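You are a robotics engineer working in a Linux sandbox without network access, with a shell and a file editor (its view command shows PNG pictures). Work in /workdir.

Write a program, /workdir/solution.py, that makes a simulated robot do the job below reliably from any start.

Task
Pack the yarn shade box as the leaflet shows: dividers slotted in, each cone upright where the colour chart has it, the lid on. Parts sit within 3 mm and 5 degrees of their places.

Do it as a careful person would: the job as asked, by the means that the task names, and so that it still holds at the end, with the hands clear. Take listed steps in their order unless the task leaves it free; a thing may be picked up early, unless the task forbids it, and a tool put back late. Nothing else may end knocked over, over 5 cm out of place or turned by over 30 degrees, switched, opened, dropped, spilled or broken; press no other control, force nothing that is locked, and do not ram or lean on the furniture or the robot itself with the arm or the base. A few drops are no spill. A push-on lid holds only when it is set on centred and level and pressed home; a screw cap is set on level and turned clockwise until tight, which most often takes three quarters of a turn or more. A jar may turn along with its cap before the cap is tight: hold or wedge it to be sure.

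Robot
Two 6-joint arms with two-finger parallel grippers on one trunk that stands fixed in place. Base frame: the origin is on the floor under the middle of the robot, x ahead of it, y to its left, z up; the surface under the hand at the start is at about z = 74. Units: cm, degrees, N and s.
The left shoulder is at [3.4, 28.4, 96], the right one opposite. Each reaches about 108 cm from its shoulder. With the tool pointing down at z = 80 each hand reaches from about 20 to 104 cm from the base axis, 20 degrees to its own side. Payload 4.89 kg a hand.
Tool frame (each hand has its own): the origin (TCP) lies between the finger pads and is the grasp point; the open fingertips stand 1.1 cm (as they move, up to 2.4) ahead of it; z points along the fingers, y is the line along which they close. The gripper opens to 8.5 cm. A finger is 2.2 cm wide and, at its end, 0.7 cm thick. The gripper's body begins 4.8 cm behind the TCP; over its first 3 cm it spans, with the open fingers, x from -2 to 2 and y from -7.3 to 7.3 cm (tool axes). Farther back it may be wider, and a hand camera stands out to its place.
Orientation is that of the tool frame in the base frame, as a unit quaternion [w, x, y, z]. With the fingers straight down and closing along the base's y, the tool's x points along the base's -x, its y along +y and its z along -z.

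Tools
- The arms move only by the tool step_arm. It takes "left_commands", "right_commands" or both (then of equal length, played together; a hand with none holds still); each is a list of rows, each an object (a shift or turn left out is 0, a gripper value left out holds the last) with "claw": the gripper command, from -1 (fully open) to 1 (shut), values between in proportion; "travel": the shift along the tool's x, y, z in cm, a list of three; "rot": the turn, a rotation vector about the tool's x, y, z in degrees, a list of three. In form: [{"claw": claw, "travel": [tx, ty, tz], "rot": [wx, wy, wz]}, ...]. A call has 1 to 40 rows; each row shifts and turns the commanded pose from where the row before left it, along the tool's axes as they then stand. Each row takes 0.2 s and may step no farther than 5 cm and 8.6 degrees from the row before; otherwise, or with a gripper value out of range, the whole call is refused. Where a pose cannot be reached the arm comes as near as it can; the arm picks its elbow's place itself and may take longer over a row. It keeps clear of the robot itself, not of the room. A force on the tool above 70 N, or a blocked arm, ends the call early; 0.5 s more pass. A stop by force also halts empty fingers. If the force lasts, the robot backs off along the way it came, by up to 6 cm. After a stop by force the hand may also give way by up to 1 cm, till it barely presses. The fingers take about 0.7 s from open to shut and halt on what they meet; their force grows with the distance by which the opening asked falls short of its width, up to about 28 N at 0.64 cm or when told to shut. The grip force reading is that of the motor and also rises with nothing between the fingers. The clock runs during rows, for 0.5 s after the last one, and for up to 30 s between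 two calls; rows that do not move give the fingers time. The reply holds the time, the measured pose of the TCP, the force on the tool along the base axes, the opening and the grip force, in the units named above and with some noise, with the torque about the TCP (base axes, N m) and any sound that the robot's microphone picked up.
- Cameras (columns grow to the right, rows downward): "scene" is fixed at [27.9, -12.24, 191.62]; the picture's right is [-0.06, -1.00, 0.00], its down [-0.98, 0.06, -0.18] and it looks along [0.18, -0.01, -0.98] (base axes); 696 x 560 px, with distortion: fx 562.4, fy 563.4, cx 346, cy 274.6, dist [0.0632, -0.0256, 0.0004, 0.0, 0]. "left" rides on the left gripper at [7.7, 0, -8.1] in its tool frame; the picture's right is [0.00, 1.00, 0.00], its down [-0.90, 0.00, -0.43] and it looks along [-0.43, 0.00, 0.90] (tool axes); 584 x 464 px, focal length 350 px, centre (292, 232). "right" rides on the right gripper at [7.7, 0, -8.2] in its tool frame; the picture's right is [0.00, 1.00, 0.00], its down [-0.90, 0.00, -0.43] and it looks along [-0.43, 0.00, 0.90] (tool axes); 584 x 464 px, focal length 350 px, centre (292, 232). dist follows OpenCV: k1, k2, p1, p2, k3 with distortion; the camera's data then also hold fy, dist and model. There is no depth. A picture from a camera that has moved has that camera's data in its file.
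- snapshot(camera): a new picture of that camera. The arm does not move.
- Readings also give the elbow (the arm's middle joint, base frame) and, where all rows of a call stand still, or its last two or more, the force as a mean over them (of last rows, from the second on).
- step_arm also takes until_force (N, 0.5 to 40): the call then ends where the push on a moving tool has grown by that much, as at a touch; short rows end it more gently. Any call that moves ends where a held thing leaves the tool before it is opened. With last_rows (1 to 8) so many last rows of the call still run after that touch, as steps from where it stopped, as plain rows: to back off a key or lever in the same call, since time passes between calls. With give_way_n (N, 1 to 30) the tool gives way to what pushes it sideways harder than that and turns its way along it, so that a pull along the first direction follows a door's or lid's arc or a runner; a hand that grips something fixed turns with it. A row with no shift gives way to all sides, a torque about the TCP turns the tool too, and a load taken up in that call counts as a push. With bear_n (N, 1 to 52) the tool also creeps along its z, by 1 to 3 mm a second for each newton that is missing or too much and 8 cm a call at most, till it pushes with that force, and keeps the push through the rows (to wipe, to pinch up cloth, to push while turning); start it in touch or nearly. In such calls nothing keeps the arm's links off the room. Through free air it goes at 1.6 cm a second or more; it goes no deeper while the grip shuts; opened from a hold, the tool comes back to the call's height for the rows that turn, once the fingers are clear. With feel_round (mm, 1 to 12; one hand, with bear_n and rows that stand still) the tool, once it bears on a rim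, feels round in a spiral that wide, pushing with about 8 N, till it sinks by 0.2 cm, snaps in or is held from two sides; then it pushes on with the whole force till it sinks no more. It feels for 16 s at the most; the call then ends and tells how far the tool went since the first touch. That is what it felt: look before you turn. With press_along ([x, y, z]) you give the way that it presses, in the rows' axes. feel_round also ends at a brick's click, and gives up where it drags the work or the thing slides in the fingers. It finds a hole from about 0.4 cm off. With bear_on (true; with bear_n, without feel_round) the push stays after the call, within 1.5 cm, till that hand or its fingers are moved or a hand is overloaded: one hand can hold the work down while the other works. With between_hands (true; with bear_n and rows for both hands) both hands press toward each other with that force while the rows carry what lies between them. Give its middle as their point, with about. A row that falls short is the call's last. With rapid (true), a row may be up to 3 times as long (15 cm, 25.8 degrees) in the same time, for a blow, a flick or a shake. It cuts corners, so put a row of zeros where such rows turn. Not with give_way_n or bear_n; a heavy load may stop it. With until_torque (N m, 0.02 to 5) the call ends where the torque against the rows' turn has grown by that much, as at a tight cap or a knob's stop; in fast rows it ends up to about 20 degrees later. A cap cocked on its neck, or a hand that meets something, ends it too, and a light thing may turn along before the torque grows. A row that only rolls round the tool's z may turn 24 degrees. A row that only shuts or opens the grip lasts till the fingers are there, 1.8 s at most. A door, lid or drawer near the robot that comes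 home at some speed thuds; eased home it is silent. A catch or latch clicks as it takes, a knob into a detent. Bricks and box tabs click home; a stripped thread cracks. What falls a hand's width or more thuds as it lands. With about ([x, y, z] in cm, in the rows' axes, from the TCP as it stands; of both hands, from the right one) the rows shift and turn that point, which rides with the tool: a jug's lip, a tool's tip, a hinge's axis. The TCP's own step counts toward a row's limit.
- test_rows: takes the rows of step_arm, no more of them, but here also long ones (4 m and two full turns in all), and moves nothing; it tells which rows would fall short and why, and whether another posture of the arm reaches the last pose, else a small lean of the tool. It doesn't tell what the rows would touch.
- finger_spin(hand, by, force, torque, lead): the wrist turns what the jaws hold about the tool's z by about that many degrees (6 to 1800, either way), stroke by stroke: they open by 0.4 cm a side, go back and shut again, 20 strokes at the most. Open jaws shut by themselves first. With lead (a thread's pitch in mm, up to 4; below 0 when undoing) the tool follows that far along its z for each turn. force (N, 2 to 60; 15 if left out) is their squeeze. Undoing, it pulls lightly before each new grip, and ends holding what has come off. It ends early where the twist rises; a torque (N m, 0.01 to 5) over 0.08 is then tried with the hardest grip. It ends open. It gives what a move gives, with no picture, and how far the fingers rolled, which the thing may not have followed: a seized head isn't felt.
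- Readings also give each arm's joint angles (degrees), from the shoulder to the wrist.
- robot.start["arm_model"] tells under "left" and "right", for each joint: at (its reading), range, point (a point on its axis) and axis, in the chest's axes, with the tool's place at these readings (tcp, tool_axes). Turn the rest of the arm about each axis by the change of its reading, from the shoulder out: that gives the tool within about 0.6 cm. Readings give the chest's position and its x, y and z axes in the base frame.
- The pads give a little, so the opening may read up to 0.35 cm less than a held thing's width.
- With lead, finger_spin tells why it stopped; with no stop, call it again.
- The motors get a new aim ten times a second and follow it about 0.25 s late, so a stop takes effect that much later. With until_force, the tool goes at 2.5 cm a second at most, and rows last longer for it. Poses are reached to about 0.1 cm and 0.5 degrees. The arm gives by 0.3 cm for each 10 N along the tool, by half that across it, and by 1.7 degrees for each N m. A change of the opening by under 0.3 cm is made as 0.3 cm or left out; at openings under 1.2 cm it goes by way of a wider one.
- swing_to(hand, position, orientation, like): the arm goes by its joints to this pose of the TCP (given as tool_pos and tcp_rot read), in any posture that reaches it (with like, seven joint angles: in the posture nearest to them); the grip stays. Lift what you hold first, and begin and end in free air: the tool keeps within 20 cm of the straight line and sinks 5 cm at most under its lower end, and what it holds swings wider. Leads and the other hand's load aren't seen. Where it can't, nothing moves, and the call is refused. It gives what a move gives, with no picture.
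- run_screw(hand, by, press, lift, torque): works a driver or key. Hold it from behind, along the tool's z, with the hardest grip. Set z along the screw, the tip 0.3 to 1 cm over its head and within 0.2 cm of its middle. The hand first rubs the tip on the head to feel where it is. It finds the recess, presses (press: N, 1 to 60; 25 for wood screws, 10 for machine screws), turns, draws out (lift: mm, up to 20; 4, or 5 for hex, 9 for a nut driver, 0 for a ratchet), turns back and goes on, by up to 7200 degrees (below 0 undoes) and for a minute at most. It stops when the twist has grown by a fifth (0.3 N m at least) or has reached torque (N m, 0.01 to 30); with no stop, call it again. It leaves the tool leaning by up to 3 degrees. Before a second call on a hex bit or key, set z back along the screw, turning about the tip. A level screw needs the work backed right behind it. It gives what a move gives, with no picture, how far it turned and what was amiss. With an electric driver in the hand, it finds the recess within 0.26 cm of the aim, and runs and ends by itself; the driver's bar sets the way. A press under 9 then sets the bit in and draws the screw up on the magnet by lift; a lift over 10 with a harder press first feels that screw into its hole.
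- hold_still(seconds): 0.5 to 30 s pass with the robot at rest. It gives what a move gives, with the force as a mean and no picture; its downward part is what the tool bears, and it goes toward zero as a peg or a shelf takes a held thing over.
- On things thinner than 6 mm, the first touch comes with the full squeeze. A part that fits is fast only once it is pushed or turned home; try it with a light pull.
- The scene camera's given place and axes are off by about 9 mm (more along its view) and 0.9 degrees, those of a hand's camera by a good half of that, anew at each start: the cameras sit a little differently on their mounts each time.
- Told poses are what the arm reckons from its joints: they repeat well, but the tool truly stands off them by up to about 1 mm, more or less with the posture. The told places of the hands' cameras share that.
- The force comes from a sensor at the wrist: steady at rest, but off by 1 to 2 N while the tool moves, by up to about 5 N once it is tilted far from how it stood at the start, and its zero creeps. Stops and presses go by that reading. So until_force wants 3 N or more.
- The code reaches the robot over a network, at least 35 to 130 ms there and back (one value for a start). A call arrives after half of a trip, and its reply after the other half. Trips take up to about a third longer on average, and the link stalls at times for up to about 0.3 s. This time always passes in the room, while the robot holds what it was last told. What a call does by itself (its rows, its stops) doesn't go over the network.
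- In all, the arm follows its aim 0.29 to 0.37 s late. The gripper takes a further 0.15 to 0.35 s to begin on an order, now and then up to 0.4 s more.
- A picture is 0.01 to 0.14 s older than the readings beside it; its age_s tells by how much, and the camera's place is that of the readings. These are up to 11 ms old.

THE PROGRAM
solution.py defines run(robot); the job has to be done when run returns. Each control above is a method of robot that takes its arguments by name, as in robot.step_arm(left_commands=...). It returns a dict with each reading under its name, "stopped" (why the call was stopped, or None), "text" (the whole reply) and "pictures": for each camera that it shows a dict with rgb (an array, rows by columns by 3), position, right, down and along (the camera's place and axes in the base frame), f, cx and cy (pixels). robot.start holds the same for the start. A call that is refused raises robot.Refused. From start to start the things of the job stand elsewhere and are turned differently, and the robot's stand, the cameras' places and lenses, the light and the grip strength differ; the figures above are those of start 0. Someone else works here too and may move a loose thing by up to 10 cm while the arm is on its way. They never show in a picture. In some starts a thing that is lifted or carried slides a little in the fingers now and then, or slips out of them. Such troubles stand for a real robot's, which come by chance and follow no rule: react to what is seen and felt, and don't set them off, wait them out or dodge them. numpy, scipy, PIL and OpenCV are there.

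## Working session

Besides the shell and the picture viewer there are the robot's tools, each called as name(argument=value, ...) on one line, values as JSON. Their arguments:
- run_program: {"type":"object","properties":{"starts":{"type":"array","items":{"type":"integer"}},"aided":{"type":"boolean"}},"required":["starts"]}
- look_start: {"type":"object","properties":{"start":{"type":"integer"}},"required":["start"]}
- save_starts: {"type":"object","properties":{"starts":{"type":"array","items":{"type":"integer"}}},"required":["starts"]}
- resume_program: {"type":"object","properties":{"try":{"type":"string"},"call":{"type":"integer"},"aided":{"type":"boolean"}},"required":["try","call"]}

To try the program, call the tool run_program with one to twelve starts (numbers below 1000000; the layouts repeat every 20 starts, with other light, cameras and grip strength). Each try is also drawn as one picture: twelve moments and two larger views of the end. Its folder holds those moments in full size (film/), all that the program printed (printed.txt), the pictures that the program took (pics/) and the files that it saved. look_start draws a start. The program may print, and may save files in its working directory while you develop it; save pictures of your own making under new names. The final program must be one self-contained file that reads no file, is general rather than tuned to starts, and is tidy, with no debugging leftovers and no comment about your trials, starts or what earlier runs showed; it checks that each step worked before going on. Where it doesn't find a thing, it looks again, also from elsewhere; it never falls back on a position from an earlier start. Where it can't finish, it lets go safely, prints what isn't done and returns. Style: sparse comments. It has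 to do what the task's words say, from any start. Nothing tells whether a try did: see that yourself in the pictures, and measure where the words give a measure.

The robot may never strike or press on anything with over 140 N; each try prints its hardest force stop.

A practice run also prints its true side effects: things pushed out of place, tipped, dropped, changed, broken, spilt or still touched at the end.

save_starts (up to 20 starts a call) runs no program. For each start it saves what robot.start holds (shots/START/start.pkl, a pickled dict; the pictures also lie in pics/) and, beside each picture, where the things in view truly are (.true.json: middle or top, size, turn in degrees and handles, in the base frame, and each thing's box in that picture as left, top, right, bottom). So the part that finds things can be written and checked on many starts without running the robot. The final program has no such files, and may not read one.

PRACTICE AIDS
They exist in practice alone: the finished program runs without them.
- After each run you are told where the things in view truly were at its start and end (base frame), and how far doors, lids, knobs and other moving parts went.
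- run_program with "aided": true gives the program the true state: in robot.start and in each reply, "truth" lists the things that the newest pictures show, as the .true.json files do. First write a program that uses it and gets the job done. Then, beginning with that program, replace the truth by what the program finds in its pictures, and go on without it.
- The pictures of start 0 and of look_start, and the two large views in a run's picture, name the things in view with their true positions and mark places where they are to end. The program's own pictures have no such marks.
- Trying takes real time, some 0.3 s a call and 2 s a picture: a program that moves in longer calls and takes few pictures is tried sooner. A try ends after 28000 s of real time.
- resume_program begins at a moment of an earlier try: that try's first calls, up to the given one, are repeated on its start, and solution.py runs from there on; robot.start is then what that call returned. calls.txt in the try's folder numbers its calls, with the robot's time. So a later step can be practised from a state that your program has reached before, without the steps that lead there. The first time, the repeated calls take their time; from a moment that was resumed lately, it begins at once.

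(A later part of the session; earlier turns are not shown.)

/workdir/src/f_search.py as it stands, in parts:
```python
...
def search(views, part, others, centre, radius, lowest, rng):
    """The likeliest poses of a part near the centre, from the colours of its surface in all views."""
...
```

```bash
cd /workdir; cat > dev/ease.py <<'E'
import sys,re
for run in sys.argv[1:]:
    print(run); cur=None
    for l in open(f'/workdir/runs/{run}/log.txt'):
        if ' ease_in ' in l and '..' not in l and '!!' not in l:
            g=[float(x) for x in re.search(r'P\[([^\]]*)\]',l).group(1).split()]; cur=[]
        elif cur is not None and ('..' in l or '!!' in l):
            m=re.findall(r'\[([-0-9., ]+)\]',l); p=[float(x) for x in m[0].split()]; f=[float(x) for x in m[1].split(',')]
            cur.append('%.1f:%.1f%s'%(p[2]-g[2],f[2],'(%.2f)'%((p[0]-g[0])**2+(p[1]-g[1])**2)**.5 if abs(p[0]-g[0])+abs(p[1]-g[1])>.16 else ''))
        elif cur is not None: print('  ',' '.join(cur),l.strip()[-30:]); cur=None
E
python3 dev/ease.py 010_start0 010_start1; grep -h 'fit track_box' runs/010_start*/log.txt | awk '{print $5,$6,$7,$8,$9}' | tr '\n' ';' | cut -c1-2500
```

```text
010_start0
   4.6:-0.5 4.3:-0.3 4.5:-0.1 4.3:-0.1 4.4:-0.2 4.1:-0.2 3.8:-0.1 3.6:-0.4 3.3:-0.2 3.1:0.1 2.8:-0.1 2.6:-0.2 2.3:-0.5 2.1:0.1 1.8:-0.4 1.6:-0.2 1.4:-0.3 -0.0:-0.1 116.9       => True
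   4.7:0.0 4.4:0.2 4.3:-0.3 4.4:0.1 4.4:-0.3 4.1:-0.1 3.9:-0.2 3.6:0.3 3.4:2.6 3.4:2.8 3.3:2.0 3.3:0.1(0.17) 3.1:0.1(0.18) 2.8:0.2(0.16) 2.6:-0.1(0.17) 2.3:-0.1(0.16) 2.1:-0.3(0.17) 1.8:0.0(0.17) 1.6:-0.2(0.18) 1.3:-0.1(0.17) -0.0:-0.1(0.16) 178.2       => True
   4.7:-0.2 4.4:-0.5 4.3:-0.5 4.4:-0.2 4.4:-0.2 4.0:-0.2 3.8:-0.4 3.6:0.2 3.4:0.2 3.0:-0.2 2.9:-0.0 2.6:0.0 2.4:0.0 2.0:0.2 1.9:-0.1 1.7:-0.3 1.4:0.0 -0.0:1.1 232.6       => True
   4.7:0.1 4.4:0.0 4.3:-0.2 4.4:0.1 4.3:-0.0 4.1:0.0 3.9:0.3 3.6:0.2 3.4:0.1 3.2:0.4 2.9:0.2 2.7:-0.0 2.4:0.0 2.2:0.1 1.9:0.0 1.7:0.1 1.4:-0.0 0.0:0.4 287.7       => True
   4.8:0.2 4.4:-0.0 4.3:0.0 4.3:-0.1 4.3:0.1 4.2:-0.2 3.8:0.0 3.6:0.1 3.4:0.2 3.1:0.2 2.9:-0.3 2.6:-0.6 2.4:-0.3 2.1:0.0 1.9:-0.1 1.6:-0.2 1.4:0.2 -0.0:0.9 342.7       => True
   4.6:-1.2 4.4:-0.8 4.4:-1.8 4.3:-2.1 4.3:-2.5 4.2:-1.2(0.13) 4.1:-1.4(0.14) 4.2:-1.5 4.1:-1.5(0.16) 4.1:-1.9(0.19) 3.9:-0.6(0.19) 3.9:-1.1(0.18) 3.9:4.0(0.18) 3.9:4.3(0.16) 3.8:4.1(0.23) 3.8:3.9(0.22) 3.8:2.6(0.28) 3.7:2.7(0.25) 3.8:5.4(0.18) 3.7:5.0 3.7:3.6 3.7:3.0(0.27) 3.7:3.3(0.41) 3.7:2.6(0.45) 3.6:3.2(0.47) 3.7:3.4(0.41) 3.7:3.2(0.28) 3.7:2.8(0.18) 3.7:2.4(0.21) 3.7:7.1(0.21) 3.6:7.2(0.30) 3.6:6.9(0.31) 3.7:6.6(0.27) 3.6:6.9(0.21) 3.6:7.8 3.6:8.2(0.12) 3.6:8.4(0.17) 3.6:8.5(0.29) 3.6:8.5(0.43) 3.6:7.5(0.40) 3.6:7.3(0.33) 3.6:8.6(0.22) 3.6:8.7 3.6:8.8(0.19) 3.6:8.6(0.34) 3.6:9.2(0.46) 764.0       => False
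   4.7:-1.7 4.4:-0.5 4.3:-0.8 4.3:-1.2 4.3:-1.9 4.2:-1.5 3.9:-0.5 3.9:-0.3(0.17) 3.9:-0.2(0.17) 3.9:0.1 3.9:-0.1 3.9:-0.1(0.16) 3.9:0.0(0.17) 3.9:-0.7(0.19) 3.8:3.4(0.21) 3.8:2.1(0.23) 3.7:2.6(0.12) 3.7:3.0 3.7:3.0 3.7:2.9(0.19) 3.7:2.7(0.28) 3.7:2.9(0.35) 3.7:2.6(0.34) 3.7:2.8(0.34) 3.7:3.0(0.24) 3.7:1.2 3.7:2.1(0.20) 3.7:3.0(0.25) 3.7:2.9(0.37) 3.7:2.9(0.45) 3.7:2.8(0.45) 3.7:6.4 3.7:7.5(0.14) 3.7:7.5(0.18) 3.7:7.1(0.21) 3.7:7.1(0.27) 3.7:7.8(0.22) 3.7:8.2(0.16) 3.7:8.4(0.16) 3.7:8.6(0.14) 3.7:8.5(0.27) 3.7:7.5(0.34) 3.7:7.8(0.42) 3.7:8.1(0.43) 3.7:8.5(0.32) 3.7:9.3(0.23) 3.7:8.9(0.15) 3.7:8.8(0.15) 879.5       => False
   4.8:-0.5 4.4:0.7 4.3:1.6 4.3:-0.7 4.4:-0.3 4.3:4.5 4.3:4.4 4.3:4.4 4.3:4.2 4.3:4.5 4.3:5.1 4.3:5.3 4.3:5.4 4.2:4.9(0.15) 4.2:5.5(0.23) 4.2:5.4(0.28) 4.2:5.4(0.32) 4.2:3.7(0.37) 4.1:2.0(0.35) 4.0:-0.7(0.35) 4.0:3.4(0.34) 3.9:2.6(0.16) 3.8:0.6(0.18) 3.8:-0.0(0.22) 3.6:1.8(0.22) 3.5:-1.2(0.16) 3.3:0.8 3.3:-0.7 3.1:-1.0 2.8:-1.1 2.5:-1.3 2.3:-1.1 2.0:-1.2 1.8:-1.1 1.6:2.1 1.6:0.9 1.6:-0.0 1.5:3.9(0.15) 1.5:4.9(0.18) 1.4:3.7(0.22) 1.3:0.5(0.27) 1.1:-2.7(0.35) 986.1       => True
010_start1
   4.7:-0.1 4.3:0.1 4.3:-0.2 4.4:-0.3 4.4:-0.1 4.1:-0.3 3.9:-0.3 3.6:0.3 3.4:2.0 3.4:2.1 3.3:2.2 3.3:-0.1(0.16) 3.2:2.0(0.21) 3.2:2.1(0.21) 3.1:1.7 3.1:0.7(0.35) 2.9:2.6(0.33) 2.9:2.0(0.48) 2.9:0.7(0.29) 2.7:2.1(0.25) 2.7:1.9(0.29) 2.7:2.8(0.23) 2.6:1.7(0.37) 2.6:-0.1 2.4:-0.1 2.1:-0.1 1.9:0.2 1.8:4.3 1.8:3.9 1.8:4.7 1.8:4.3(0.16) 1.7:3.6 1.7:2.5(0.35) 1.6:0.7(0.24) 1.6:4.9(0.24) 1.6:3.6(0.23) 1.6:4.2(0.28) 1.5:3.0 1.5:3.5(0.37) 1.4:1.9 1.3:1.9(0.47) 1.4:-0.5(0.31) 1.1:-2.2(0.28) 147.2       => False
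   4.7:0.1 4.4:0.3 4.4:-0.2 4.3:-0.2 4.3:-0.6 4.1:0.0 4.0:2.4 3.9:2.0 3.9:2.4 3.9:0.9(0.23) 3.7:2.5(0.21) 3.7:2.5(0.33) 3.6:2.6(0.23) 3.7:1.1(0.42) 3.5:2.6(0.41) 3.5:2.4(0.52) 3.4:2.6(0.34) 3.4:1.4(0.63) 3.2:2.9(0.63) 3.2:2.5(0.69) 3.2:2.6(0.60) 3.2:1.4(0.83) 3.0:2.7(0.82) 3.0:2.3(0.92) 2.9:2.5(0.75) 2.9:2.2(0.99) 2.7:2.8(0.99) 2.5:2.5(0.99) 2.2:2.7(0.98) 2.0:2.3(1.06) 1.7:2.9(1.06) 1.7:6.9(1.07) 1.7:6.9(1.07) 1.7:7.7(1.03) 1.7:6.6(1.08) 1.6:7.5(0.89) 1.6:6.1(1.13) 1.6:7.5(0.79) 1.6:7.4(0.87) 1.6:6.1(1.03) 1.6:5.8(1.04) 1.6:5.7(1.06) 204.8       => False
   4.9:3.2 4.4:2.9 4.3:2.3 4.1:2.5 3.8:2.9 3.6:2.7 3.3:3.1 3.2:3.2 2.9:3.0 2.6:2.8 2.4:2.9 2.1:2.8 1.9:3.0 1.6:2.9 1.5:6.3 1.5:6.1 1.5:7.7 1.5:4.5(0.22) 1.5:5.2 1.5:4.0(0.32) 1.4:5.1(0.13) 1.4:5.0 1.4:5.6(0.15) 1.4:4.2(0.21) 1.4:4.1(0.29) 1.4:2.1(0.32) 241.9       => False
   4.7:0.2 4.3:0.1 4.4:-0.2 4.4:-0.2 4.3:-0.1 4.1:-0.1 3.9:-0.0 3.5:-0.2 3.4:0.5 3.2:2.7 3.1:1.7 3.1:0.2 2.8:-0.4 2.6:-0.3 2.3:-0.1 2.1:0.6(0.16) 1.8:0.2(0.17) 1.6:0.3(0.17) 1.4:0.1(0.16) 0.0:-0.1(0.15) 320.7       => True
   4.7:0.3 4.4:-0.1 4.3:-0.4 4.3:-0.4 4.4:-0.4 4.1:0.1 3.8:-0.1 3.6:0.0 3.4:-0.2 3.1:0.1 2.9:0.0 2.6:0.2 2.4:0.2 2.1:-0.1 1.9:0.2 1.6:0.0 1.3:-0.1 0.0:1.3 373.9       => True
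   4.8:-0.2 4.5:-0.5 4.3:-0.6 4.3:-0.6 4.3:-0.5 4.1:-0.5 3.9:-0.1 3.6:-0.4 3.4:-0.5 3.1:-0.4 2.9:-0.2 2.6:0.0 2.4:0.3 2.2:-0.2 1.9:-0.3 1.7:-0.4 1.4:-0.3 -0.0:-0.1 427.6       => True
   4.8:-0.1 4.4:-0.1 4.4:-0.5 4.3:-0.4 4.3:-0.6 4.2:-0.4 3.8:-0.6 3.6:-0.4 3.3:-0.7 3.1:-0.3 2.9:-0.2 2.6:-0.1 2.4:-0.1 2.1:-0.3 1.9:0.1 1.6:-0.1 1.4:-0.0 0.0:-0.1 482.7       => True
   4.8:-0.5 4.3:-0.5 4.3:-1.0 4.4:-0.5 4.3:-0.3 4.1:-0.3 3.8:-0.2 3.6:-0.6 3.3:-0.5 3.1:-0.7 2.9:-1.0 2.6:-0.7 2.4:-0.8 2.1:-0.6 1.9:-0.2 1.6:-0.1 1.3:-0.1 -0.0:-0.3 537.4       => True
   4.6:-2.1 4.3:-2.3 4.3:-2.2 4.4:-2.5 4.4:-1.9 4.1:-1.8 3.8:-2.1 3.6:-1.9 3.3:-1.8 3.1:-2.0 2.8:-2.2 2.6:-2.0 2.3:-2.2 2.1:-1.9 1.8:-2.1 1.6:-2.0 1.3:-1.8 0.0:-0.5 956.8       => True
0.97 [ 0.02 0.01 -0.02];1.00 [-0.03 -0.06 0. ];0.99 [-0.02 0.07 -0. ];0.95 [-0.03 -0.13 0.02] [0.;0.98 [-0.03 0.01 -0.05] [;1.00 [-0.02 -0.02 -0.01] [;1.00 [0.02 0.01 0.02] [0.;1.00 [-0.01 0.01 -0. ];0.99 [ 0.03 -0.01 -0.01];1.00 [-0.01 -0.01 0. ];0.99 [ 0.14 -0.25 0.37];0.98 [0.01 0.01 0.38] [;0.98 [-0.14 0.2 0.01] [0.;0.98 [-0.02 -0.02 0.02] [;0.99 [0.05 0.02 0.01] [0.;0.99 [-0.06 0. 0. ];0.98 [ 0.03 -0.01 -0.;0.99 [-0. 0.02 -0.02] [0.;0.88 [ 0.02 -0.02 0.01];0.90 [-0.02 -0.01 0.01] [0.;0.98 [-0.01 0.03 0.02] [0.;0.99 [ 0.02 -0.01 0.;0.99 [-0.01 -0.01 0.01] [0.;0.99 [-0.02 0.01 0.01] [;0.99 [0.01 0.02 0.02] [0.;0.99 [-0.01 0.04 -0.03] [;0.99 [ 0. -0.06 0.04];0.99 [ 0.01 -0.01 0.04];0.90 [-0.01 0.01 0.01] [;0.94 [0. 0.01 0.01] [;0.89 [-0.01 -0.01 0.04] [0.;0.90 [-0. 0.02 0.02] [;0.96 [ 0.01 0.05 -0.03];0.97 [-0. -0.03 -0.02] [0.;1.00 [-0.04 0. 0.01] [0.;1.00 [-0.03 0.06 0.01] [0.;1.00 [-0.01 0.05 0.02] [;0.14 [0.28 0.29 0.43] [0.;0.96 [-0.03 -0. -0.02] [0.;0.99 [-0.18 0.26 -0.01] [0.;0.99 [-0.05 0.08 -0.02] [0.;1.00 [0.09 0.04 0.04] [0.;0.99 [-0.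 -0.02 -0.02] [0.;1.00 [-0.13 0.13 0.01] [;0.94 [ 0. 0.03 -0.02];0.94 [-0.01 -0.03 0.01] [0.;0.99 [0.01 0.01 0. ];1.00 [-0.02 0.01 -0.02] [0.;0.99 [0.03 0.02 0.01] [0.;1.00 [-0.03 0.01 -0. ];0.99 [ 0.01 -0.03 -0.;1.00 [0.01 0.02 0.02] [;0.99 [ 0.04 -0.09 0.06];0.99 [0.02 0.02 0.07] [0.;0.99 [-0.02 0.01 0. ];0.99 [-0.02 0.02 0.01] [;0.98 [0. 0. 0.01] [0.;0.98 [-0. 0.01 -0.01] [;0.98 [ 0.01 -0.02 -0.03];0.99 [-0.01 0.01 -0.03] [0.;0.99 [0.01 0.01 0.01] [0.;1.00 [-0. -0.03 -0. ];0.99 [-0. 0.01 -0.01] [0.;0.98 [-0.01 -0.01 0.01] [;0.99 [-0.01 0.02 -0. ];0.99 [0.01 0.01 0.02] [;0.99 [0. 0. 0.03] [0.;0.99 [0.02 0.02 0.01] [;0.99 [-0.03 -0.02 0.01] [0.;1.00 [-0. -0.03 0.01] [;1.00 [0.02 0.02 0.01] [0.;1.00 [-0.02 -0.03 0.01] [0.;1.00 [0.01 0.03 0. ];1.00 [0.01 0. 0.03] [;1.00 [0.02 0.01 0.03] [0.;1.00 [-0.02 -0.02 0.02] [;0.91 [0. 0.01 0.01] [0.;0.91 [-0.01 0.01 0.01] [;0.99 [-0.02 -0.02 -0.01] [;0.99 [-0.01 0.02 0.03] [;1.00 [ 0.02 0.05 -0.03];0.11 [ 0.09 0.53 -0.34];
```

```bash
cd /workdir; wc -l src/*.py; cat build.sh; cat src/a_base.py src/b_arm.py
```

```text
  148 src/a_base.py
  189 src/b_arm.py
  160 src/c_view.py
  211 src/d_find.py
  211 src/e_things.py
   97 src/f_search.py
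   82 src/g_grip.py
  188 src/h_scene.py
  348 src/i_job.py
  142 src/z_debug.py
 1776 total
#!/bin/bash
cd /workdir
if [ "$1" = final ]; then cat src/[a-y]_*.py > solution.py; else cat src/[a-z]_*.py > solution.py; [ -n "$1" ] && echo "INJECT.update($1)" >> solution.py; fi
python3 -c "import ast;ast.parse(open('solution.py').read())"
"""Pack the yarn shade box: long dividers, short dividers, the cones row by row, the lid."""
from collections import namedtuple
from copy import copy
from itertools import product

import cv2
import numpy as np
from scipy.ndimage import gaussian_filter1d, minimum_filter1d
from scipy.optimize import least_squares
from scipy.spatial import Delaunay, cKDTree
from scipy.spatial.transform import Rotation

# Sizes in cm. Heights are above the table. The box's label is on its -y wall.
TABLE = 74.0
FLOOR, RIM = 0.8, 4.4
OUTER, INNER, BASE, LID = (11.95, 9.1), (11.25, 8.4), (12.55, 9.7), (12.4, 9.55)
PITCH = 5.7
LONG, SHORT, CARD_HEIGHT, CARD = 23.2, 16.6, 3.6, 0.3
RACK_TOP = 4.2
CONE_HEIGHT, SHOULDER, HEM = 6.0, 5.22, 0.55
CORE_R, SHOULDER_R, HEM_R, FOOT_R = 0.9, 1.41, 2.03, 1.7
LID_HEIGHT, KNOB_TOP, KNOB_R = 6.55, 8.95, 1.3
OPEN = 8.5

# The chart's shades in order, as the logarithm of the yarn's RGB over that of the cone's core.
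NAMES = "red orange yellow green teal blue purple pink brown grey black white".split()
SHADES = np.array([[-0.19, -1.09, -0.80], [0.06, -0.44, -0.94], [0.05, 0.03, -0.93], [-0.96, -0.22, -0.69],
                   [-1.30, -0.20, 0.10], [-1.19, -0.76, 0.14], [-0.62, -0.92, 0.04], [0.08, -0.18, 0.25],
                   [-0.67, -0.85, -0.84], [-0.40, -0.25, 0.04], [-1.24, -1.10, -0.83], [0.10, 0.23, 0.47]])
# The yarns' flanks, the card and the cores, as RGB over that of the box's rim.
PAINTS = np.array([[0.56, 0.12, 0.13], [0.76, 0.37, 0.10], [0.76, 0.66, 0.09], [0.20, 0.50, 0.19],
                   [0.10, 0.54, 0.62], [0.14, 0.26, 0.64], [0.34, 0.18, 0.55], [0.80, 0.52, 0.69],
                   [0.35, 0.23, 0.16], [0.45, 0.49, 0.56], [0.13, 0.14, 0.155], [0.86, 0.91, 0.97],
                   [1.00, 1.00, 1.00], [0.89, 0.79, 0.64]])
CREAM, TAN, NAVY, BENCH = range(12, 16)

X, Y, Z = np.eye(3)
FLIP = np.diag([-1.0, 1.0, -1.0])
CAMERA_PLACE = np.array([7.7, 0.0, -8.2])
CAMERA_AXES = np.array([[0, -0.9028, -0.43], [1, 0, 0], [0, -0.43, 0.9028]])


class Failure(Exception):
    """An attempt that went wrong; another one may do."""


class Unfinished(Exception):
    """A step that is given up."""


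def require(condition, otherwise):
    if not condition:
        raise Failure(otherwise)


def wrap(angle, period=360.0):
    return (angle + period / 2) % period - period / 2


def unit(v):
    return v / np.maximum(np.linalg.norm(v, axis=-1, keepdims=True), 1e-9)


def turn(vector):
    return Rotation.from_rotvec(np.radians(vector)).as_matrix()


def turn_of(matrix):
    return np.degrees(Rotation.from_matrix(matrix).as_rotvec())


def angle_of(matrix):
    return float(np.linalg.norm(turn_of(matrix)))


def bearing(v):
    return float(np.degrees(np.arctan2(v[1], v[0])))


class Pose:
    def __init__(self, p=(0, 0, 0), R=None):
        self.p = np.array(p, float)
        self.R = np.eye(3) if R is None else np.array(R, float)

    def __matmul__(self, other):
        return Pose(self(other.p), self.R @ other.R)

    def __call__(self, points):
        return np.asarray(points) @ self.R.T + self.p

    def inverse(self):
        return Pose(-self.R.T @ self.p, self.R.T)

    def shifted(self, by):
        return Pose(self.p + by, self.R)

    def raised(self, by):
        return self.shifted(by * Z)

    def at_height(self, z):
        return self.raised(z - self.p[2])

    def backed(self, by):
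        return self @ Pose(-by * Z)

    def spun(self, angle):
        return self @ Pose(R=turn(angle * Z))

    def nudged(self, step):
        """Shifted by step[:3] and turned by step[3:] in its own axes."""
        return self @ Pose(step[:3], turn(step[3:]))

    @property
    def yaw(self):
        return bearing(self.R[:, 0])

    @property
    def lean(self):
        """How far a tool's fingers point away from straight down."""
        return float(np.degrees(np.arccos(np.clip(-self.R[2, 2], -1, 1))))


def flat(p, yaw):
    return Pose(p, turn(yaw * Z))


def like(pose, yaw):
    """Of the two half-turn twins of a pose, the one nearer to that yaw."""
    return pose if abs(wrap(pose.yaw - yaw)) < 90 else pose.spun(180)


def tool_axes(yaw, tilt=0.0, roll=0.0):
    """Fingers down, then leaning. The camera's side goes down when tilt is negative."""
    return turn(yaw * Z) @ turn([roll, tilt, 0]) @ FLIP


def tool_angles(R):
    *_, z, w = Rotation.from_matrix(R @ FLIP).as_quat()
    yaw = 2 * bearing([w, z])
    roll, tilt, _ = turn_of(turn(-yaw * Z) @ R @ FLIP)
    return np.array([wrap(yaw), tilt, roll])


def fingertip(opening):
    """How far the fingertips stand ahead of the TCP."""
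    return 1.1 + 5.7 * (np.sqrt(1 - (opening / 11.4 - 0.103) ** 2) - 0.767)


class Arm:
    """One arm with its gripper and its camera."""

    def __init__(self, robot, side):
        self.robot, self.side = robot, side
        self.sign = 1 if side == "left" else -1
        self.reading = robot.start
        model = robot.start["arm_model"][side]
        used = [i for i, axis in enumerate(model["axis"]) if np.any(axis)]
        chest = np.array(robot.start["chest position"])
        self.points = np.array(model["point"])[used] + chest
        self.axes = unit(np.array(model["axis"])[used])
        self.home = np.array(model["at"])[used]
        self.ranges = np.array(model["range"])[used]
        self.home_pose = Pose(model["tcp"] + chest, np.array(model["tool_axes"]).T)
        self.aim = self.pose
        self.mount, self.table, self.palette = np.zeros(6), TABLE, None
        self.load, self.held = None, None

    @property
    def pose(self):
        w, *xyz = self.reading[self.side + "_tcp_rot"]
        return Pose(self.reading[self.side + "_tool_pos"], Rotation.from_quat([*xyz, w]).as_matrix())

    @property
    def opening(self):
        return self.reading[self.side + "_grip_width"]

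    @property
    def upward_force(self):
        return self.reading.get(self.side + "_mean force", self.reading[self.side + "_force"])[2]

    def heading(self, p):
        """The direction of the arm's plane when its tool is at p."""
        d = p[:2] - self.points[0, :2]
        return bearing(d) + self.sign * np.degrees(np.arcsin(min(13.0 / np.linalg.norm(d), 1)))

    def angles(self, pose):
        yaw, tilt, roll = tool_angles(pose.R)
        heading = self.heading(pose.p)
        return np.array([heading + wrap(yaw - heading), tilt, roll])

    def twist(self, pose):
        """How far the hand is turned from its easiest yaw."""
        return abs(self.angles(pose)[0] - self.heading(pose.p))

    def forward(self, joints):
        frame, points, axes = Pose(), [], []
        for point, axis, angle in zip(self.points, self.axes, joints - self.home):
            points.append(frame(point))
            axes.append(frame.R @ axis)
            R = turn(axis * angle)
            frame = frame @ Pose(point - R @ point, R)
        return frame @ self.home_pose, np.array(points), np.array(axes)

    def solve(self, pose):
        """Joint angles for a pose, or None."""
        joints = self.home.copy()
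        pan = self.heading(pose.p) - self.heading(self.home_pose.p)
        joints[0] += pan * self.axes[0, 2]
        joints[5] += (self.angles(pose)[0] - self.angles(self.home_pose)[0] - pan) * self.axes[5, 2]
        for _ in range(30):
            now, points, axes = self.forward(joints)
            error = np.r_[pose.p - now.p, 20 * np.radians(turn_of(pose.R @ now.R.T))]
            if np.linalg.norm(error) < 0.05:
                return joints
            J = np.c_[np.cross(axes, now.p - points), 20 * axes].T
            step = np.degrees(np.linalg.solve(J.T @ J + np.eye(6), J.T @ error))
            joints += step * min(1, 25 / np.abs(step).max())
        return None

    def reaches(self, *poses):
        for pose in poses:
            joints = self.solve(pose)
            if joints is None or not 22 < joints[2] < 156 or abs(joints[4] - 90) > 65:
                return False
            if np.any(joints < self.ranges[:, 0] + 6) or np.any(joints > self.ranges[:, 1] - 6):
                return False
        return True

    def send(self, rows, **options):
        """Plays the rows; True if a guarded move ended at a touch."""
        try:
            self.reading = self.robot.step_arm(**{self.side + "_commands": rows}, **options)
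        except self.robot.Refused as refusal:
            self.aim = self.pose
            raise Failure(f"a move was refused: {refusal}")
        stopped, short = self.reading["stopped"], f"{self.side} hand out of reach" in self.reading["text"]
        miss = self.aim.inverse() @ self.pose
        if stopped or short or np.linalg.norm(miss.p) > 0.5 or angle_of(miss.R) > 1.5:
            self.aim = self.pose
        if self.load:
            part = self.load
            part.pose = self.pose @ self.held
            if self.opening < 0.12:
                self.load, part.sure = None, False
                raise Failure(f"the {part.name} slipped out")
        require(not short, "a pose was out of reach")
        require(not stopped or "until_force" in options, "the arm was stopped")
        return bool(stopped)

    def path(self, start, end, speed):
        a, b = self.angles(start), self.angles(end)
        length = max(np.linalg.norm(end.p - start.p) / speed, np.linalg.norm(b - a) / 7.5, 1e-3)
        steps = np.ones(int(np.ceil(length)))
        if speed > 1 and len(steps) > 1:
            steps = np.r_[0.3, 0.7, steps[1:], 0.6, 0.2]
        return [Pose(start.p + t * (end.p - start.p), tool_axes(*(a + t * (b - a))))
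                for t in np.cumsum(steps) / steps.sum()]

    def follow(self, poses, opening=None, rest=0, **options):
        poses = poses + poses[-1:] * rest
        for first in range(0, len(poses), 40):
            rows = []
            for pose in poses[first:first + 40]:
                step = self.aim.inverse() @ pose
                rows.append({"travel": step.p.tolist(), "rot": turn_of(step.R).tolist()})
                self.aim = pose
            if opening is not None:
                rows[0]["claw"] = 1 - 2 * opening / OPEN
            if self.send(rows, **options):
                return True
        return False

    def move(self, *goals, speed=4.5, **options):
        poses = [self.aim]
        for goal in goals:
            poses += self.path(poses[-1], goal, speed)
        touched = self.follow(poses[1:], **options)
        # The commanded pose is never told, so its estimate is drawn toward the measured one.
        miss = self.aim.inverse() @ self.pose
        self.aim = self.aim.nudged(np.r_[miss.p, turn_of(miss.R)] / 2)
        return touched

    def feel(self, goal, force=5.0, speed=1.0, **options):
        """A slow move that ends at a touch, and tells whether it did."""
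        return self.move(goal, speed=speed, until_force=force, **options)

    def settle(self, goal, within=0.04, degrees=0.15, tries=4):
        """Reaches a pose exactly. Tiny steps are ignored by the arm, so each trim comes from above."""
        for _ in range(tries):
            self.follow(self.path(self.aim, goal.raised(0.3), 1.0) + [goal], rest=2)
            now = self.aim = self.pose
            if np.linalg.norm((now.p - goal.p)[:2]) < within and angle_of(now.R.T @ goal.R) < degrees:
                return

    def grip(self, opening):
        self.send([{"claw": 1 - 2 * opening / OPEN}, {}])
        return self.opening

    def let_go(self, by=1.2, distance=8.0):
        """Opens a little and backs off along the fingers."""
        self.load = None
        self.grip(min(max(self.opening + by, 1.6), OPEN))
        self.move(self.aim.backed(distance), speed=2.5, rest=1)

    def look(self):
        return View(self.robot.snapshot(camera=self.side)["pictures"][self.side], self)

    def vantage(self, target, distance, yaw, tilt):
        """A reachable pose that puts the target just above the middle of the picture."""
        for lean in np.arange(tilt, -35, -6.0):
            R = tool_axes(yaw, lean)
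            pose = Pose(target - R @ (CAMERA_PLACE + distance * np.array([-0.28, 0, 0.96])), R)
            if self.reaches(pose):
                return pose
        return None

    def travel(self, goal, height=0.0, **options):
        """Goes up, across and down, with the TCP at least that high on the way across."""
        goals = [self.aim.at_height(height)] if self.aim.p[2] < height - 0.5 else []
        if goal.p[2] < height - 0.5:
            goals.append(goal.at_height(height))
        self.move(*goals, goal, **options)

    def inspect(self, target, distance, yaw=None, tilt=16.0):
        """A picture of the target, or None if the arm cannot get there."""
        pose = self.vantage(target, distance, self.heading(target) if yaw is None else yaw, tilt)
        if pose is None:
            return None
        self.travel(pose, min(pose.p[2], self.table + 20), opening=None if self.load else OPEN, rest=1)
        return self.look()

    def park(self):
        p = self.points[0] * [1, 1, 0] + [36, 12 * self.sign, self.table + 31]
        if np.linalg.norm(self.aim.p - p) > 1:
            self.travel(Pose(p, tool_axes(self.heading(p))), self.table + 20)
```

```bash
cd /workdir; cat src/i_job.py
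```

```text
class Job(Scene):
    def __init__(self, robot):
        super().__init__(robot)
        self.spurned = []

    def persist(self, step, *details):
        """Repeats a step until it reports that it is done."""
        for _ in range(10):
            try:
                if step(*details):
                    return
            except Failure as trouble:
                print("Trying again:", trouble)
                self.withdraw()
        raise Unfinished("a step kept failing")

    def withdraw(self):
        """Frees and raises both hands, as far as that can be done."""
        for arm, recourse in product(self.arms, (self.set_down, self.lower, None)):
            try:
                if recourse and arm.load:
                    recourse(arm)
                elif not recourse and arm.aim.p[2] < arm.table + 14:
                    arm.move(arm.aim.at_height(arm.table + 15))
            except Failure as trouble:
                print("While letting go:", trouble)

    def plan(self, part):
        arm, cloud = self.arm_for(part, part.centre), self.cloud(part)
        plan = plan_grip(arm, part, cloud, self.spurned)
        if plan and plan.cost < 3:
            return plan
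        second = plan_grip(self.other(arm), part, cloud, self.spurned)
        return second if second and (not plan or second.cost + 2 < plan.cost) else plan

    def take(self, parts):
        """Picks up the handiest of the parts and returns the arm that holds it."""
        plans = [plan for plan in map(self.plan, parts) if plan]
        require(plans, f"there is no room to grip the {parts[0].name}")
        plan = min(plans, key=lambda plan: plan.cost + plan.part.centre[0] / 20)
        arm, part = self.use(plan.arm), plan.part
        if part in self.cards and part.standing:
            heading = arm.heading(part.pose.p)
            view = arm.inspect(part.pose.p, 24, heading + wrap(part.pose.yaw + 90 - heading, 180), tilt=8)
            self.confirm(part, view and fit_card(view, part.pose, part.length, 8))
            plan = plan_grip(arm, part, self.cloud(part), self.spurned)
            require(plan, f"there is no room to grip the {part.name}")
        self.seize(plan)
        if arm.feel(arm.aim.raised(2), force=15):
            part.sure = False
            arm.let_go()
            raise Failure(f"the {part.name} is stuck")
        return arm

    def confirm(self, part, pose):
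        part.pose, part.sure = pose or part.pose, bool(pose)
        require(pose, f"the {part.name} is not where it was")

    def seize(self, plan):
        """Closes in on a part along the fingers and shuts them, looking before either."""
        _, arm, part, grip, opening = plan
        hover = hover_for(arm, part.pose @ grip.start)
        arm.travel(hover, arm.table + 14, opening=opening, rest=1)
        self.confirm(part, self.refit([arm.look()], part))
        grasp = part.pose @ grip.start
        try:
            if arm.feel(grasp, rest=1):
                self.spurned.append(grasp)
                self.confirm(part, None)
            self.confirm(part, self.refit([arm.look()], part, 6) and part.pose)
            if grip.press and arm.feel(grasp.backed(-grip.press), force=4, speed=0.25):
                arm.move(arm.aim.backed(fingertip(grip.width) - fingertip(opening)))
            if not max(grip.width - 0.5, 0.12) < arm.grip(0) < grip.width + 0.4:
                self.spurned.append(grasp)
                arm.grip(opening)
                self.confirm(part, None)
        except Failure:
            arm.move(hover_for(arm, arm.aim), speed=2)
            raise
        miss = grasp.inverse() @ arm.pose
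        arm.load, arm.held = part, grip.seat.nudged(np.r_[miss.p * [1, 0, 1], turn_of(miss.R) * Y]).inverse()

    def carry(self, arm, goal, **options):
        """Takes the load to the goal, high enough to pass over all that stands on the way."""
        load, cloud = arm.held(arm.load.skin(1.5)[:, :3]), self.cloud()
        route = [arm.aim] + arm.path(arm.aim, goal, 4.5)
        hang = max(pose.p[2] - pose(load)[:, 2].min() for pose in route)
        swept = cKDTree(np.concatenate([pose(load)[:, :2] for pose in route]))
        below = cloud[swept.query(cloud[:, :2], distance_upper_bound=2.5)[0] < 2.5]
        arm.travel(goal, below[:, 2].max(initial=arm.table + FLOOR + CONE_HEIGHT) + 1.5 + hang, **options)

    def gauge(self, view, edges, slack, reaches=(12, 6, 3, 2), coloured=True):
        """How the load lies off its supposed pose in the fingers, in its own frame."""
        supposed = view.tool @ view.arm.held
        pose, share = fit([view], edges, supposed, slack, reaches, coloured)
        require(share > 0.5, f"the {view.arm.load.name} has shifted in the fingers")
        return supposed.inverse() @ pose

    def hand_over(self, giver):
        """Passes a part that was picked up lying to the other hand, which takes it from its top."""
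        part, found = giver.load, plan_handover(giver, self.other(giver))
        require(found, f"the {part.name} cannot be stood up in this grip")
        meeting, plan = found
        self.carry(giver, meeting, rest=2)
        view = giver.look()
        slack = (0.3, 0.3, 0.3, 5, 5, 0 if part in self.cones else 5)
        giver.held = giver.held @ self.gauge(view, part.edges, slack)
        part.pose = view.tool @ giver.held
        self.seize(plan)
        giver.let_go()
        return self.use(plan.arm)

    def free_spot(self, arm):
        """A pose of the tool that rests its load on free table: upright if the grip allows, else tipped."""
        part, cloud = arm.load, self.cloud()
        if part is self.lid and self.lid_home:
            return min((self.lid_home.spun(spin) @ arm.held.inverse() for spin in part.spins), key=arm.twist)
        stance = arm.held.inverse()
        stance = Pose(R=tool_axes(0, *(tool_angles(stance.R)[1:] if stance.lean < 42 else (0, 30))))
        load, tree, options = (stance @ arm.held)(part.skin(1.5)[:, :3]), cKDTree(cloud[:, :2]), []
        for x, y, yaw in product(range(36, 73, 3), range(-48, 49, 3), range(-90, 91, 30)):
            pose = flat((x, y, arm.table - load[:, 2].min()), yaw)
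            points = pose(load)[:, :2]
            room = tree.query(points, distance_upper_bound=7)[0].min()
            if room > 1.5 and (self.area.find_simplex(points) >= 0).all():
                options.append((np.linalg.norm(pose.p - arm.aim.p) / 25 + abs(yaw) / 200 - min(room, 7), pose @ stance))
        slabs = hand(arm.opening + 1.2, arm.opening)
        for _, tool in sorted(options, key=lambda option: option[0]):
            if clearance(tool, slabs, cloud) > 1 and arm.reaches(tool, tool.raised(10), hover_for(arm, tool)):
                return tool
        raise Failure("there is no free spot on the table")

    def set_down(self, arm):
        goal = self.free_spot(self.use(arm))
        if arm.load is self.lid:
            self.swing_lid(arm, goal)
        else:
            self.carry(arm, goal.raised(7))
        self.lower(arm)

    def lower(self, arm):
        """Lowers the load till it rests on something, and leaves it there."""
        part = arm.load
        gap = (arm.aim @ arm.held)(part.points)[:, 2].min() - arm.table
        if not arm.feel(arm.aim.raised(1 - gap), force=4):
            arm.feel(arm.aim.raised(-1.8), force=3.5, speed=0.25)
        part.sure = False
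        arm.let_go()

    def handiest(self, arm, place):
        """Of the places that are the same for the load, the one that suits the arm and its camera best."""
        cloud, slabs, options = self.cloud(), hand(arm.opening + 1.2, arm.opening), []
        cloud = cloud[np.linalg.norm(cloud - self.box.pose(place.p), axis=1) < 16]
        for twin in map(place.spun, arm.load.spins):
            tool = self.box.pose @ twin @ arm.held.inverse()
            room, sight = clearance(tool, slabs, cloud), rim_in_sight(tool.raised(7.5), self.box.pose)
            if room > -0.2:
                options.append((arm.twist(tool) / 120 - min(room, 0.6) - min(sight / 25, 2), twin, tool))
        for _, twin, tool in sorted(options, key=lambda option: option[0]):
            if arm.reaches(tool, tool.raised(8.5)):
                return twin
        raise Failure(f"the {arm.load.name} cannot be put in with this grip")

    def ease_in(self, arm, goal, wiggles):
        """Lowers a divider or the lid by small steps, feeling sideways where it catches; True if it went home."""
        entry = RIM - FLOOR
        if arm.feel(goal.raised(entry + 1.1)):
            return False
        arm.settle(goal.raised(entry + 0.75))
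        zero, force = arm.upward_force, 0.0
        for height in np.arange(entry + 0.5, 1.2, -0.25):
            tried = []
            for wiggle in [0 * X, *wiggles]:
                arm.follow([goal.shifted(wiggle).raised(height)], rest=2)
                tried.append((arm.upward_force - zero, goal.shifted(wiggle)))
                if tried[-1][0] < max(force, 0) + 0.9:
                    break
            force, goal = min(tried, key=lambda attempt: attempt[0])
            if force > 5:
                return False
        arm.feel(goal.raised(-0.8), force=8, speed=0.4)
        return arm.pose.p[2] < goal.p[2] + 1.1

    def put_card(self, arm, place):
        card = arm.load
        if arm.held.R[0, 0] > 0:
            arm.held = arm.held.spun(180)
        require(abs(arm.held.p[0]) < 1.5 and angle_of(arm.held.R @ FLIP) < 6, "the divider needs a straighter grip")
        place = self.handiest(arm, place)
        for _ in range(3):
            lookout = self.box.pose @ place @ Pose((-4.5 if card.length == LONG else -1.5, 0, 6.4))
            self.carry(arm, lookout @ arm.held.inverse(), rest=2)
            view = arm.look()
            arm.held = arm.held @ self.gauge(view, held_edge, (0, 1, 0, 0, 0, 5), (10, 4, 2), coloured=False)
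            shift = card_shift(view, view.tool @ arm.held, card.length)
            if shift is not None and abs(shift) > 0.12:
                arm.held = arm.held @ Pose(shift * X)
            if not self.track_box(view):
                self.survey_box(arm)
                continue
            seat = self.box.pose @ place
            goal = seat @ arm.held.inverse()
            arm.move(goal.raised(6.4))
            wiggles = [*np.outer((0.1, -0.1, 0.2, -0.2, 0.3, -0.3), Y), *np.outer((0.15, -0.15, 0.3, -0.3), X)]
            if self.ease_in(arm, goal, np.array(wiggles) @ seat.R.T):
                break
        else:
            raise Failure("the divider does not go in")
        arm.let_go()
        heading = arm.heading(seat.p)
        view = arm.inspect(seat.p, 26, heading + wrap(seat.yaw + 90 - heading, 180), tilt=-16)
        tracked = view and self.track_box(view)
        card.pose = self.box.pose @ place
        self.confirm(card, tracked and self.refit([view], card))
        card.sure = self.in_place(card, place)

    def put_cone(self, arm, place):
        cone, place, foot = arm.load, self.handiest(arm, place), -CONE_HEIGHT * Z
        for _ in range(3):
            self.carry(arm, (self.box.pose @ place @ arm.held.inverse()).raised(7.5), rest=1)
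            view = arm.look()
            slide = self.gauge(view, cone.edges, (1, 1, 1, 8, 8, 0))
            arm.held = arm.held @ (slide if angle_of(slide.R) > 2.5 else Pose(slide(foot) - foot))
            if self.track_box(view):
                break
            self.survey_box(arm)
        goal = self.box.pose @ place @ arm.held.inverse()
        arm.move(goal.raised(4.8))
        if arm.feel(goal.raised(1.0), force=4):
            arm.move(goal.raised(7.5))
            raise Failure(f"the {cone.name} met something above its cell")
        arm.settle(goal.raised(0.6), 0.05, 0.6, 3)
        arm.feel(goal.raised(-0.4), force=3.5, speed=0.25)
        arm.let_go()
        view = arm.look()
        self.track_box(view)
        cone.pose = self.box.pose @ place
        self.confirm(cone, self.refit([view], cone, 12))

    def swing_lid(self, arm, goal):
        """Brings the lid above the goal. It is turned in front of the box, away from the boards."""
        waypoint = self.box.pose.p - 7 * X + (9 - (goal.R @ arm.held.p)[2]) * Z
        self.carry(arm, Pose(waypoint, arm.aim.R), speed=3)
        arm.move(Pose(waypoint, goal.R), goal.at_height(waypoint[2]), speed=3, rest=2)

    def put_lid(self, arm):
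        seat = self.box.pose @ self.handiest(arm, self.lid.place)
        self.swing_lid(arm, seat @ arm.held.inverse())
        slide = self.gauge(arm.look(), LID_EDGES, (1, 1, 1, 3, 3, 5))
        if np.linalg.norm(slide.p) > 0.25 or angle_of(slide.R) > 1:
            arm.held = arm.held @ slide
        wiggles = [seat.R @ turn(angle * Z) @ X * size for size in (0.15, 0.3) for angle in range(0, 360, 45)]
        require(self.ease_in(arm, seat @ arm.held.inverse(), wiggles), "the lid does not go on")
        self.lid.sure = False
        arm.let_go(2)

    def in_place(self, part, place, within=0.22):
        error = (self.box.pose @ place).inverse() @ part.pose
        straight = part in self.cones or abs(wrap(error.yaw, 180)) < 2.5
        return part.standing and straight and np.linalg.norm(error.p[:2]) < within and abs(error.p[2]) < 0.28

    def pack(self, parts, place):
        """One go at filling a place with any of the parts; True once it is filled."""
        for part in parts:
            if not part.sure:
                self.hunt(part)
            if self.in_place(part, place):
                part.packed, self.spurned = True, []
                return True
        arm = self.take(parts)
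        if arm.held.inverse().lean > 42:
            arm = self.hand_over(arm)
        (self.put_cone if arm.load in self.cones else self.put_card)(arm, place)
        return False

    def pack_cards(self):
        top = FLOOR + CARD_HEIGHT
        places = [(LONG, flat((0, y * PITCH, top), 0)) for y in (0.5, -0.5)]
        for length, place in places + [(SHORT, flat((x * PITCH, 0, top), 90)) for x in (-1, 0, 1)]:
            self.persist(self.pack, [card for card in self.cards if card.length == length and not card.packed], place)

    def pack_cones(self):
        for cone in self.cones:
            try:
                if not cone.packed:
                    self.persist(self.pack, [cone], cone.place)
            except Unfinished as trouble:
                print(f"Leaving the {cone.name}:", trouble)
        if not all(cone.packed for cone in self.cones):
            raise Unfinished("the lid stays off while cones are missing")

    def audit(self):
        """Measures the box and every cone in it; True if all are still in place."""
        arm = self.use(self.right)
        centre, heading = self.box.pose(RIM * Z), arm.heading(self.box.pose.p)
        views = [arm.inspect(centre, 28, heading + yaw, tilt) for yaw, tilt in ((60, 8), (0, -8), (-60, 8))]
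        views = [view for view in views if view]
        if not (views and self.track_box(*views)):
            self.survey_box(arm)
            return False
        for cone in self.cones:
            pose = self.refit(views, cone)
            cone.pose, cone.sure = pose or cone.pose, bool(pose)
            cone.packed = cone.sure and self.in_place(cone, cone.place, 0.26)
        return all(cone.packed for cone in self.cones)

    def close(self):
        """One go at the lid; True once it is on."""
        lid = self.lid
        if not lid.sure:
            self.hunt(lid)
        # The lid hides the box, but it can sink to its seat only around the box's walls.
        lid.packed = self.in_place(lid, lid.place, 1.5)
        if lid.packed:
            return True
        if self.near_box(lid.pose(lid.points), -0.5):
            self.set_down(self.take([lid]))
        elif self.audit():
            self.put_lid(self.take([lid]))
        else:
            self.pack_cones()
        return False

    def run(self):
        try:
            self.persist(self.prepare, self.left)
            self.persist(self.survey_cones)
            self.persist(self.prepare, self.right)
            self.persist(self.survey_rest)
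            self.pack_cards()
            self.pack_cones()
            self.persist(self.close)
        except Unfinished as trouble:
            print("Stopped:", trouble)
        self.withdraw()
        for arm in self.arms:
            try:
                arm.park()
            except Failure as trouble:
                print(f"The {arm.side} arm is not parked:", trouble)
        missing = [part.name for part in self.parts if not part.packed]
        print("Not in place: " + ", ".join(missing) if missing else "The box is packed.")


def run(robot):
    Job(robot).run()
```

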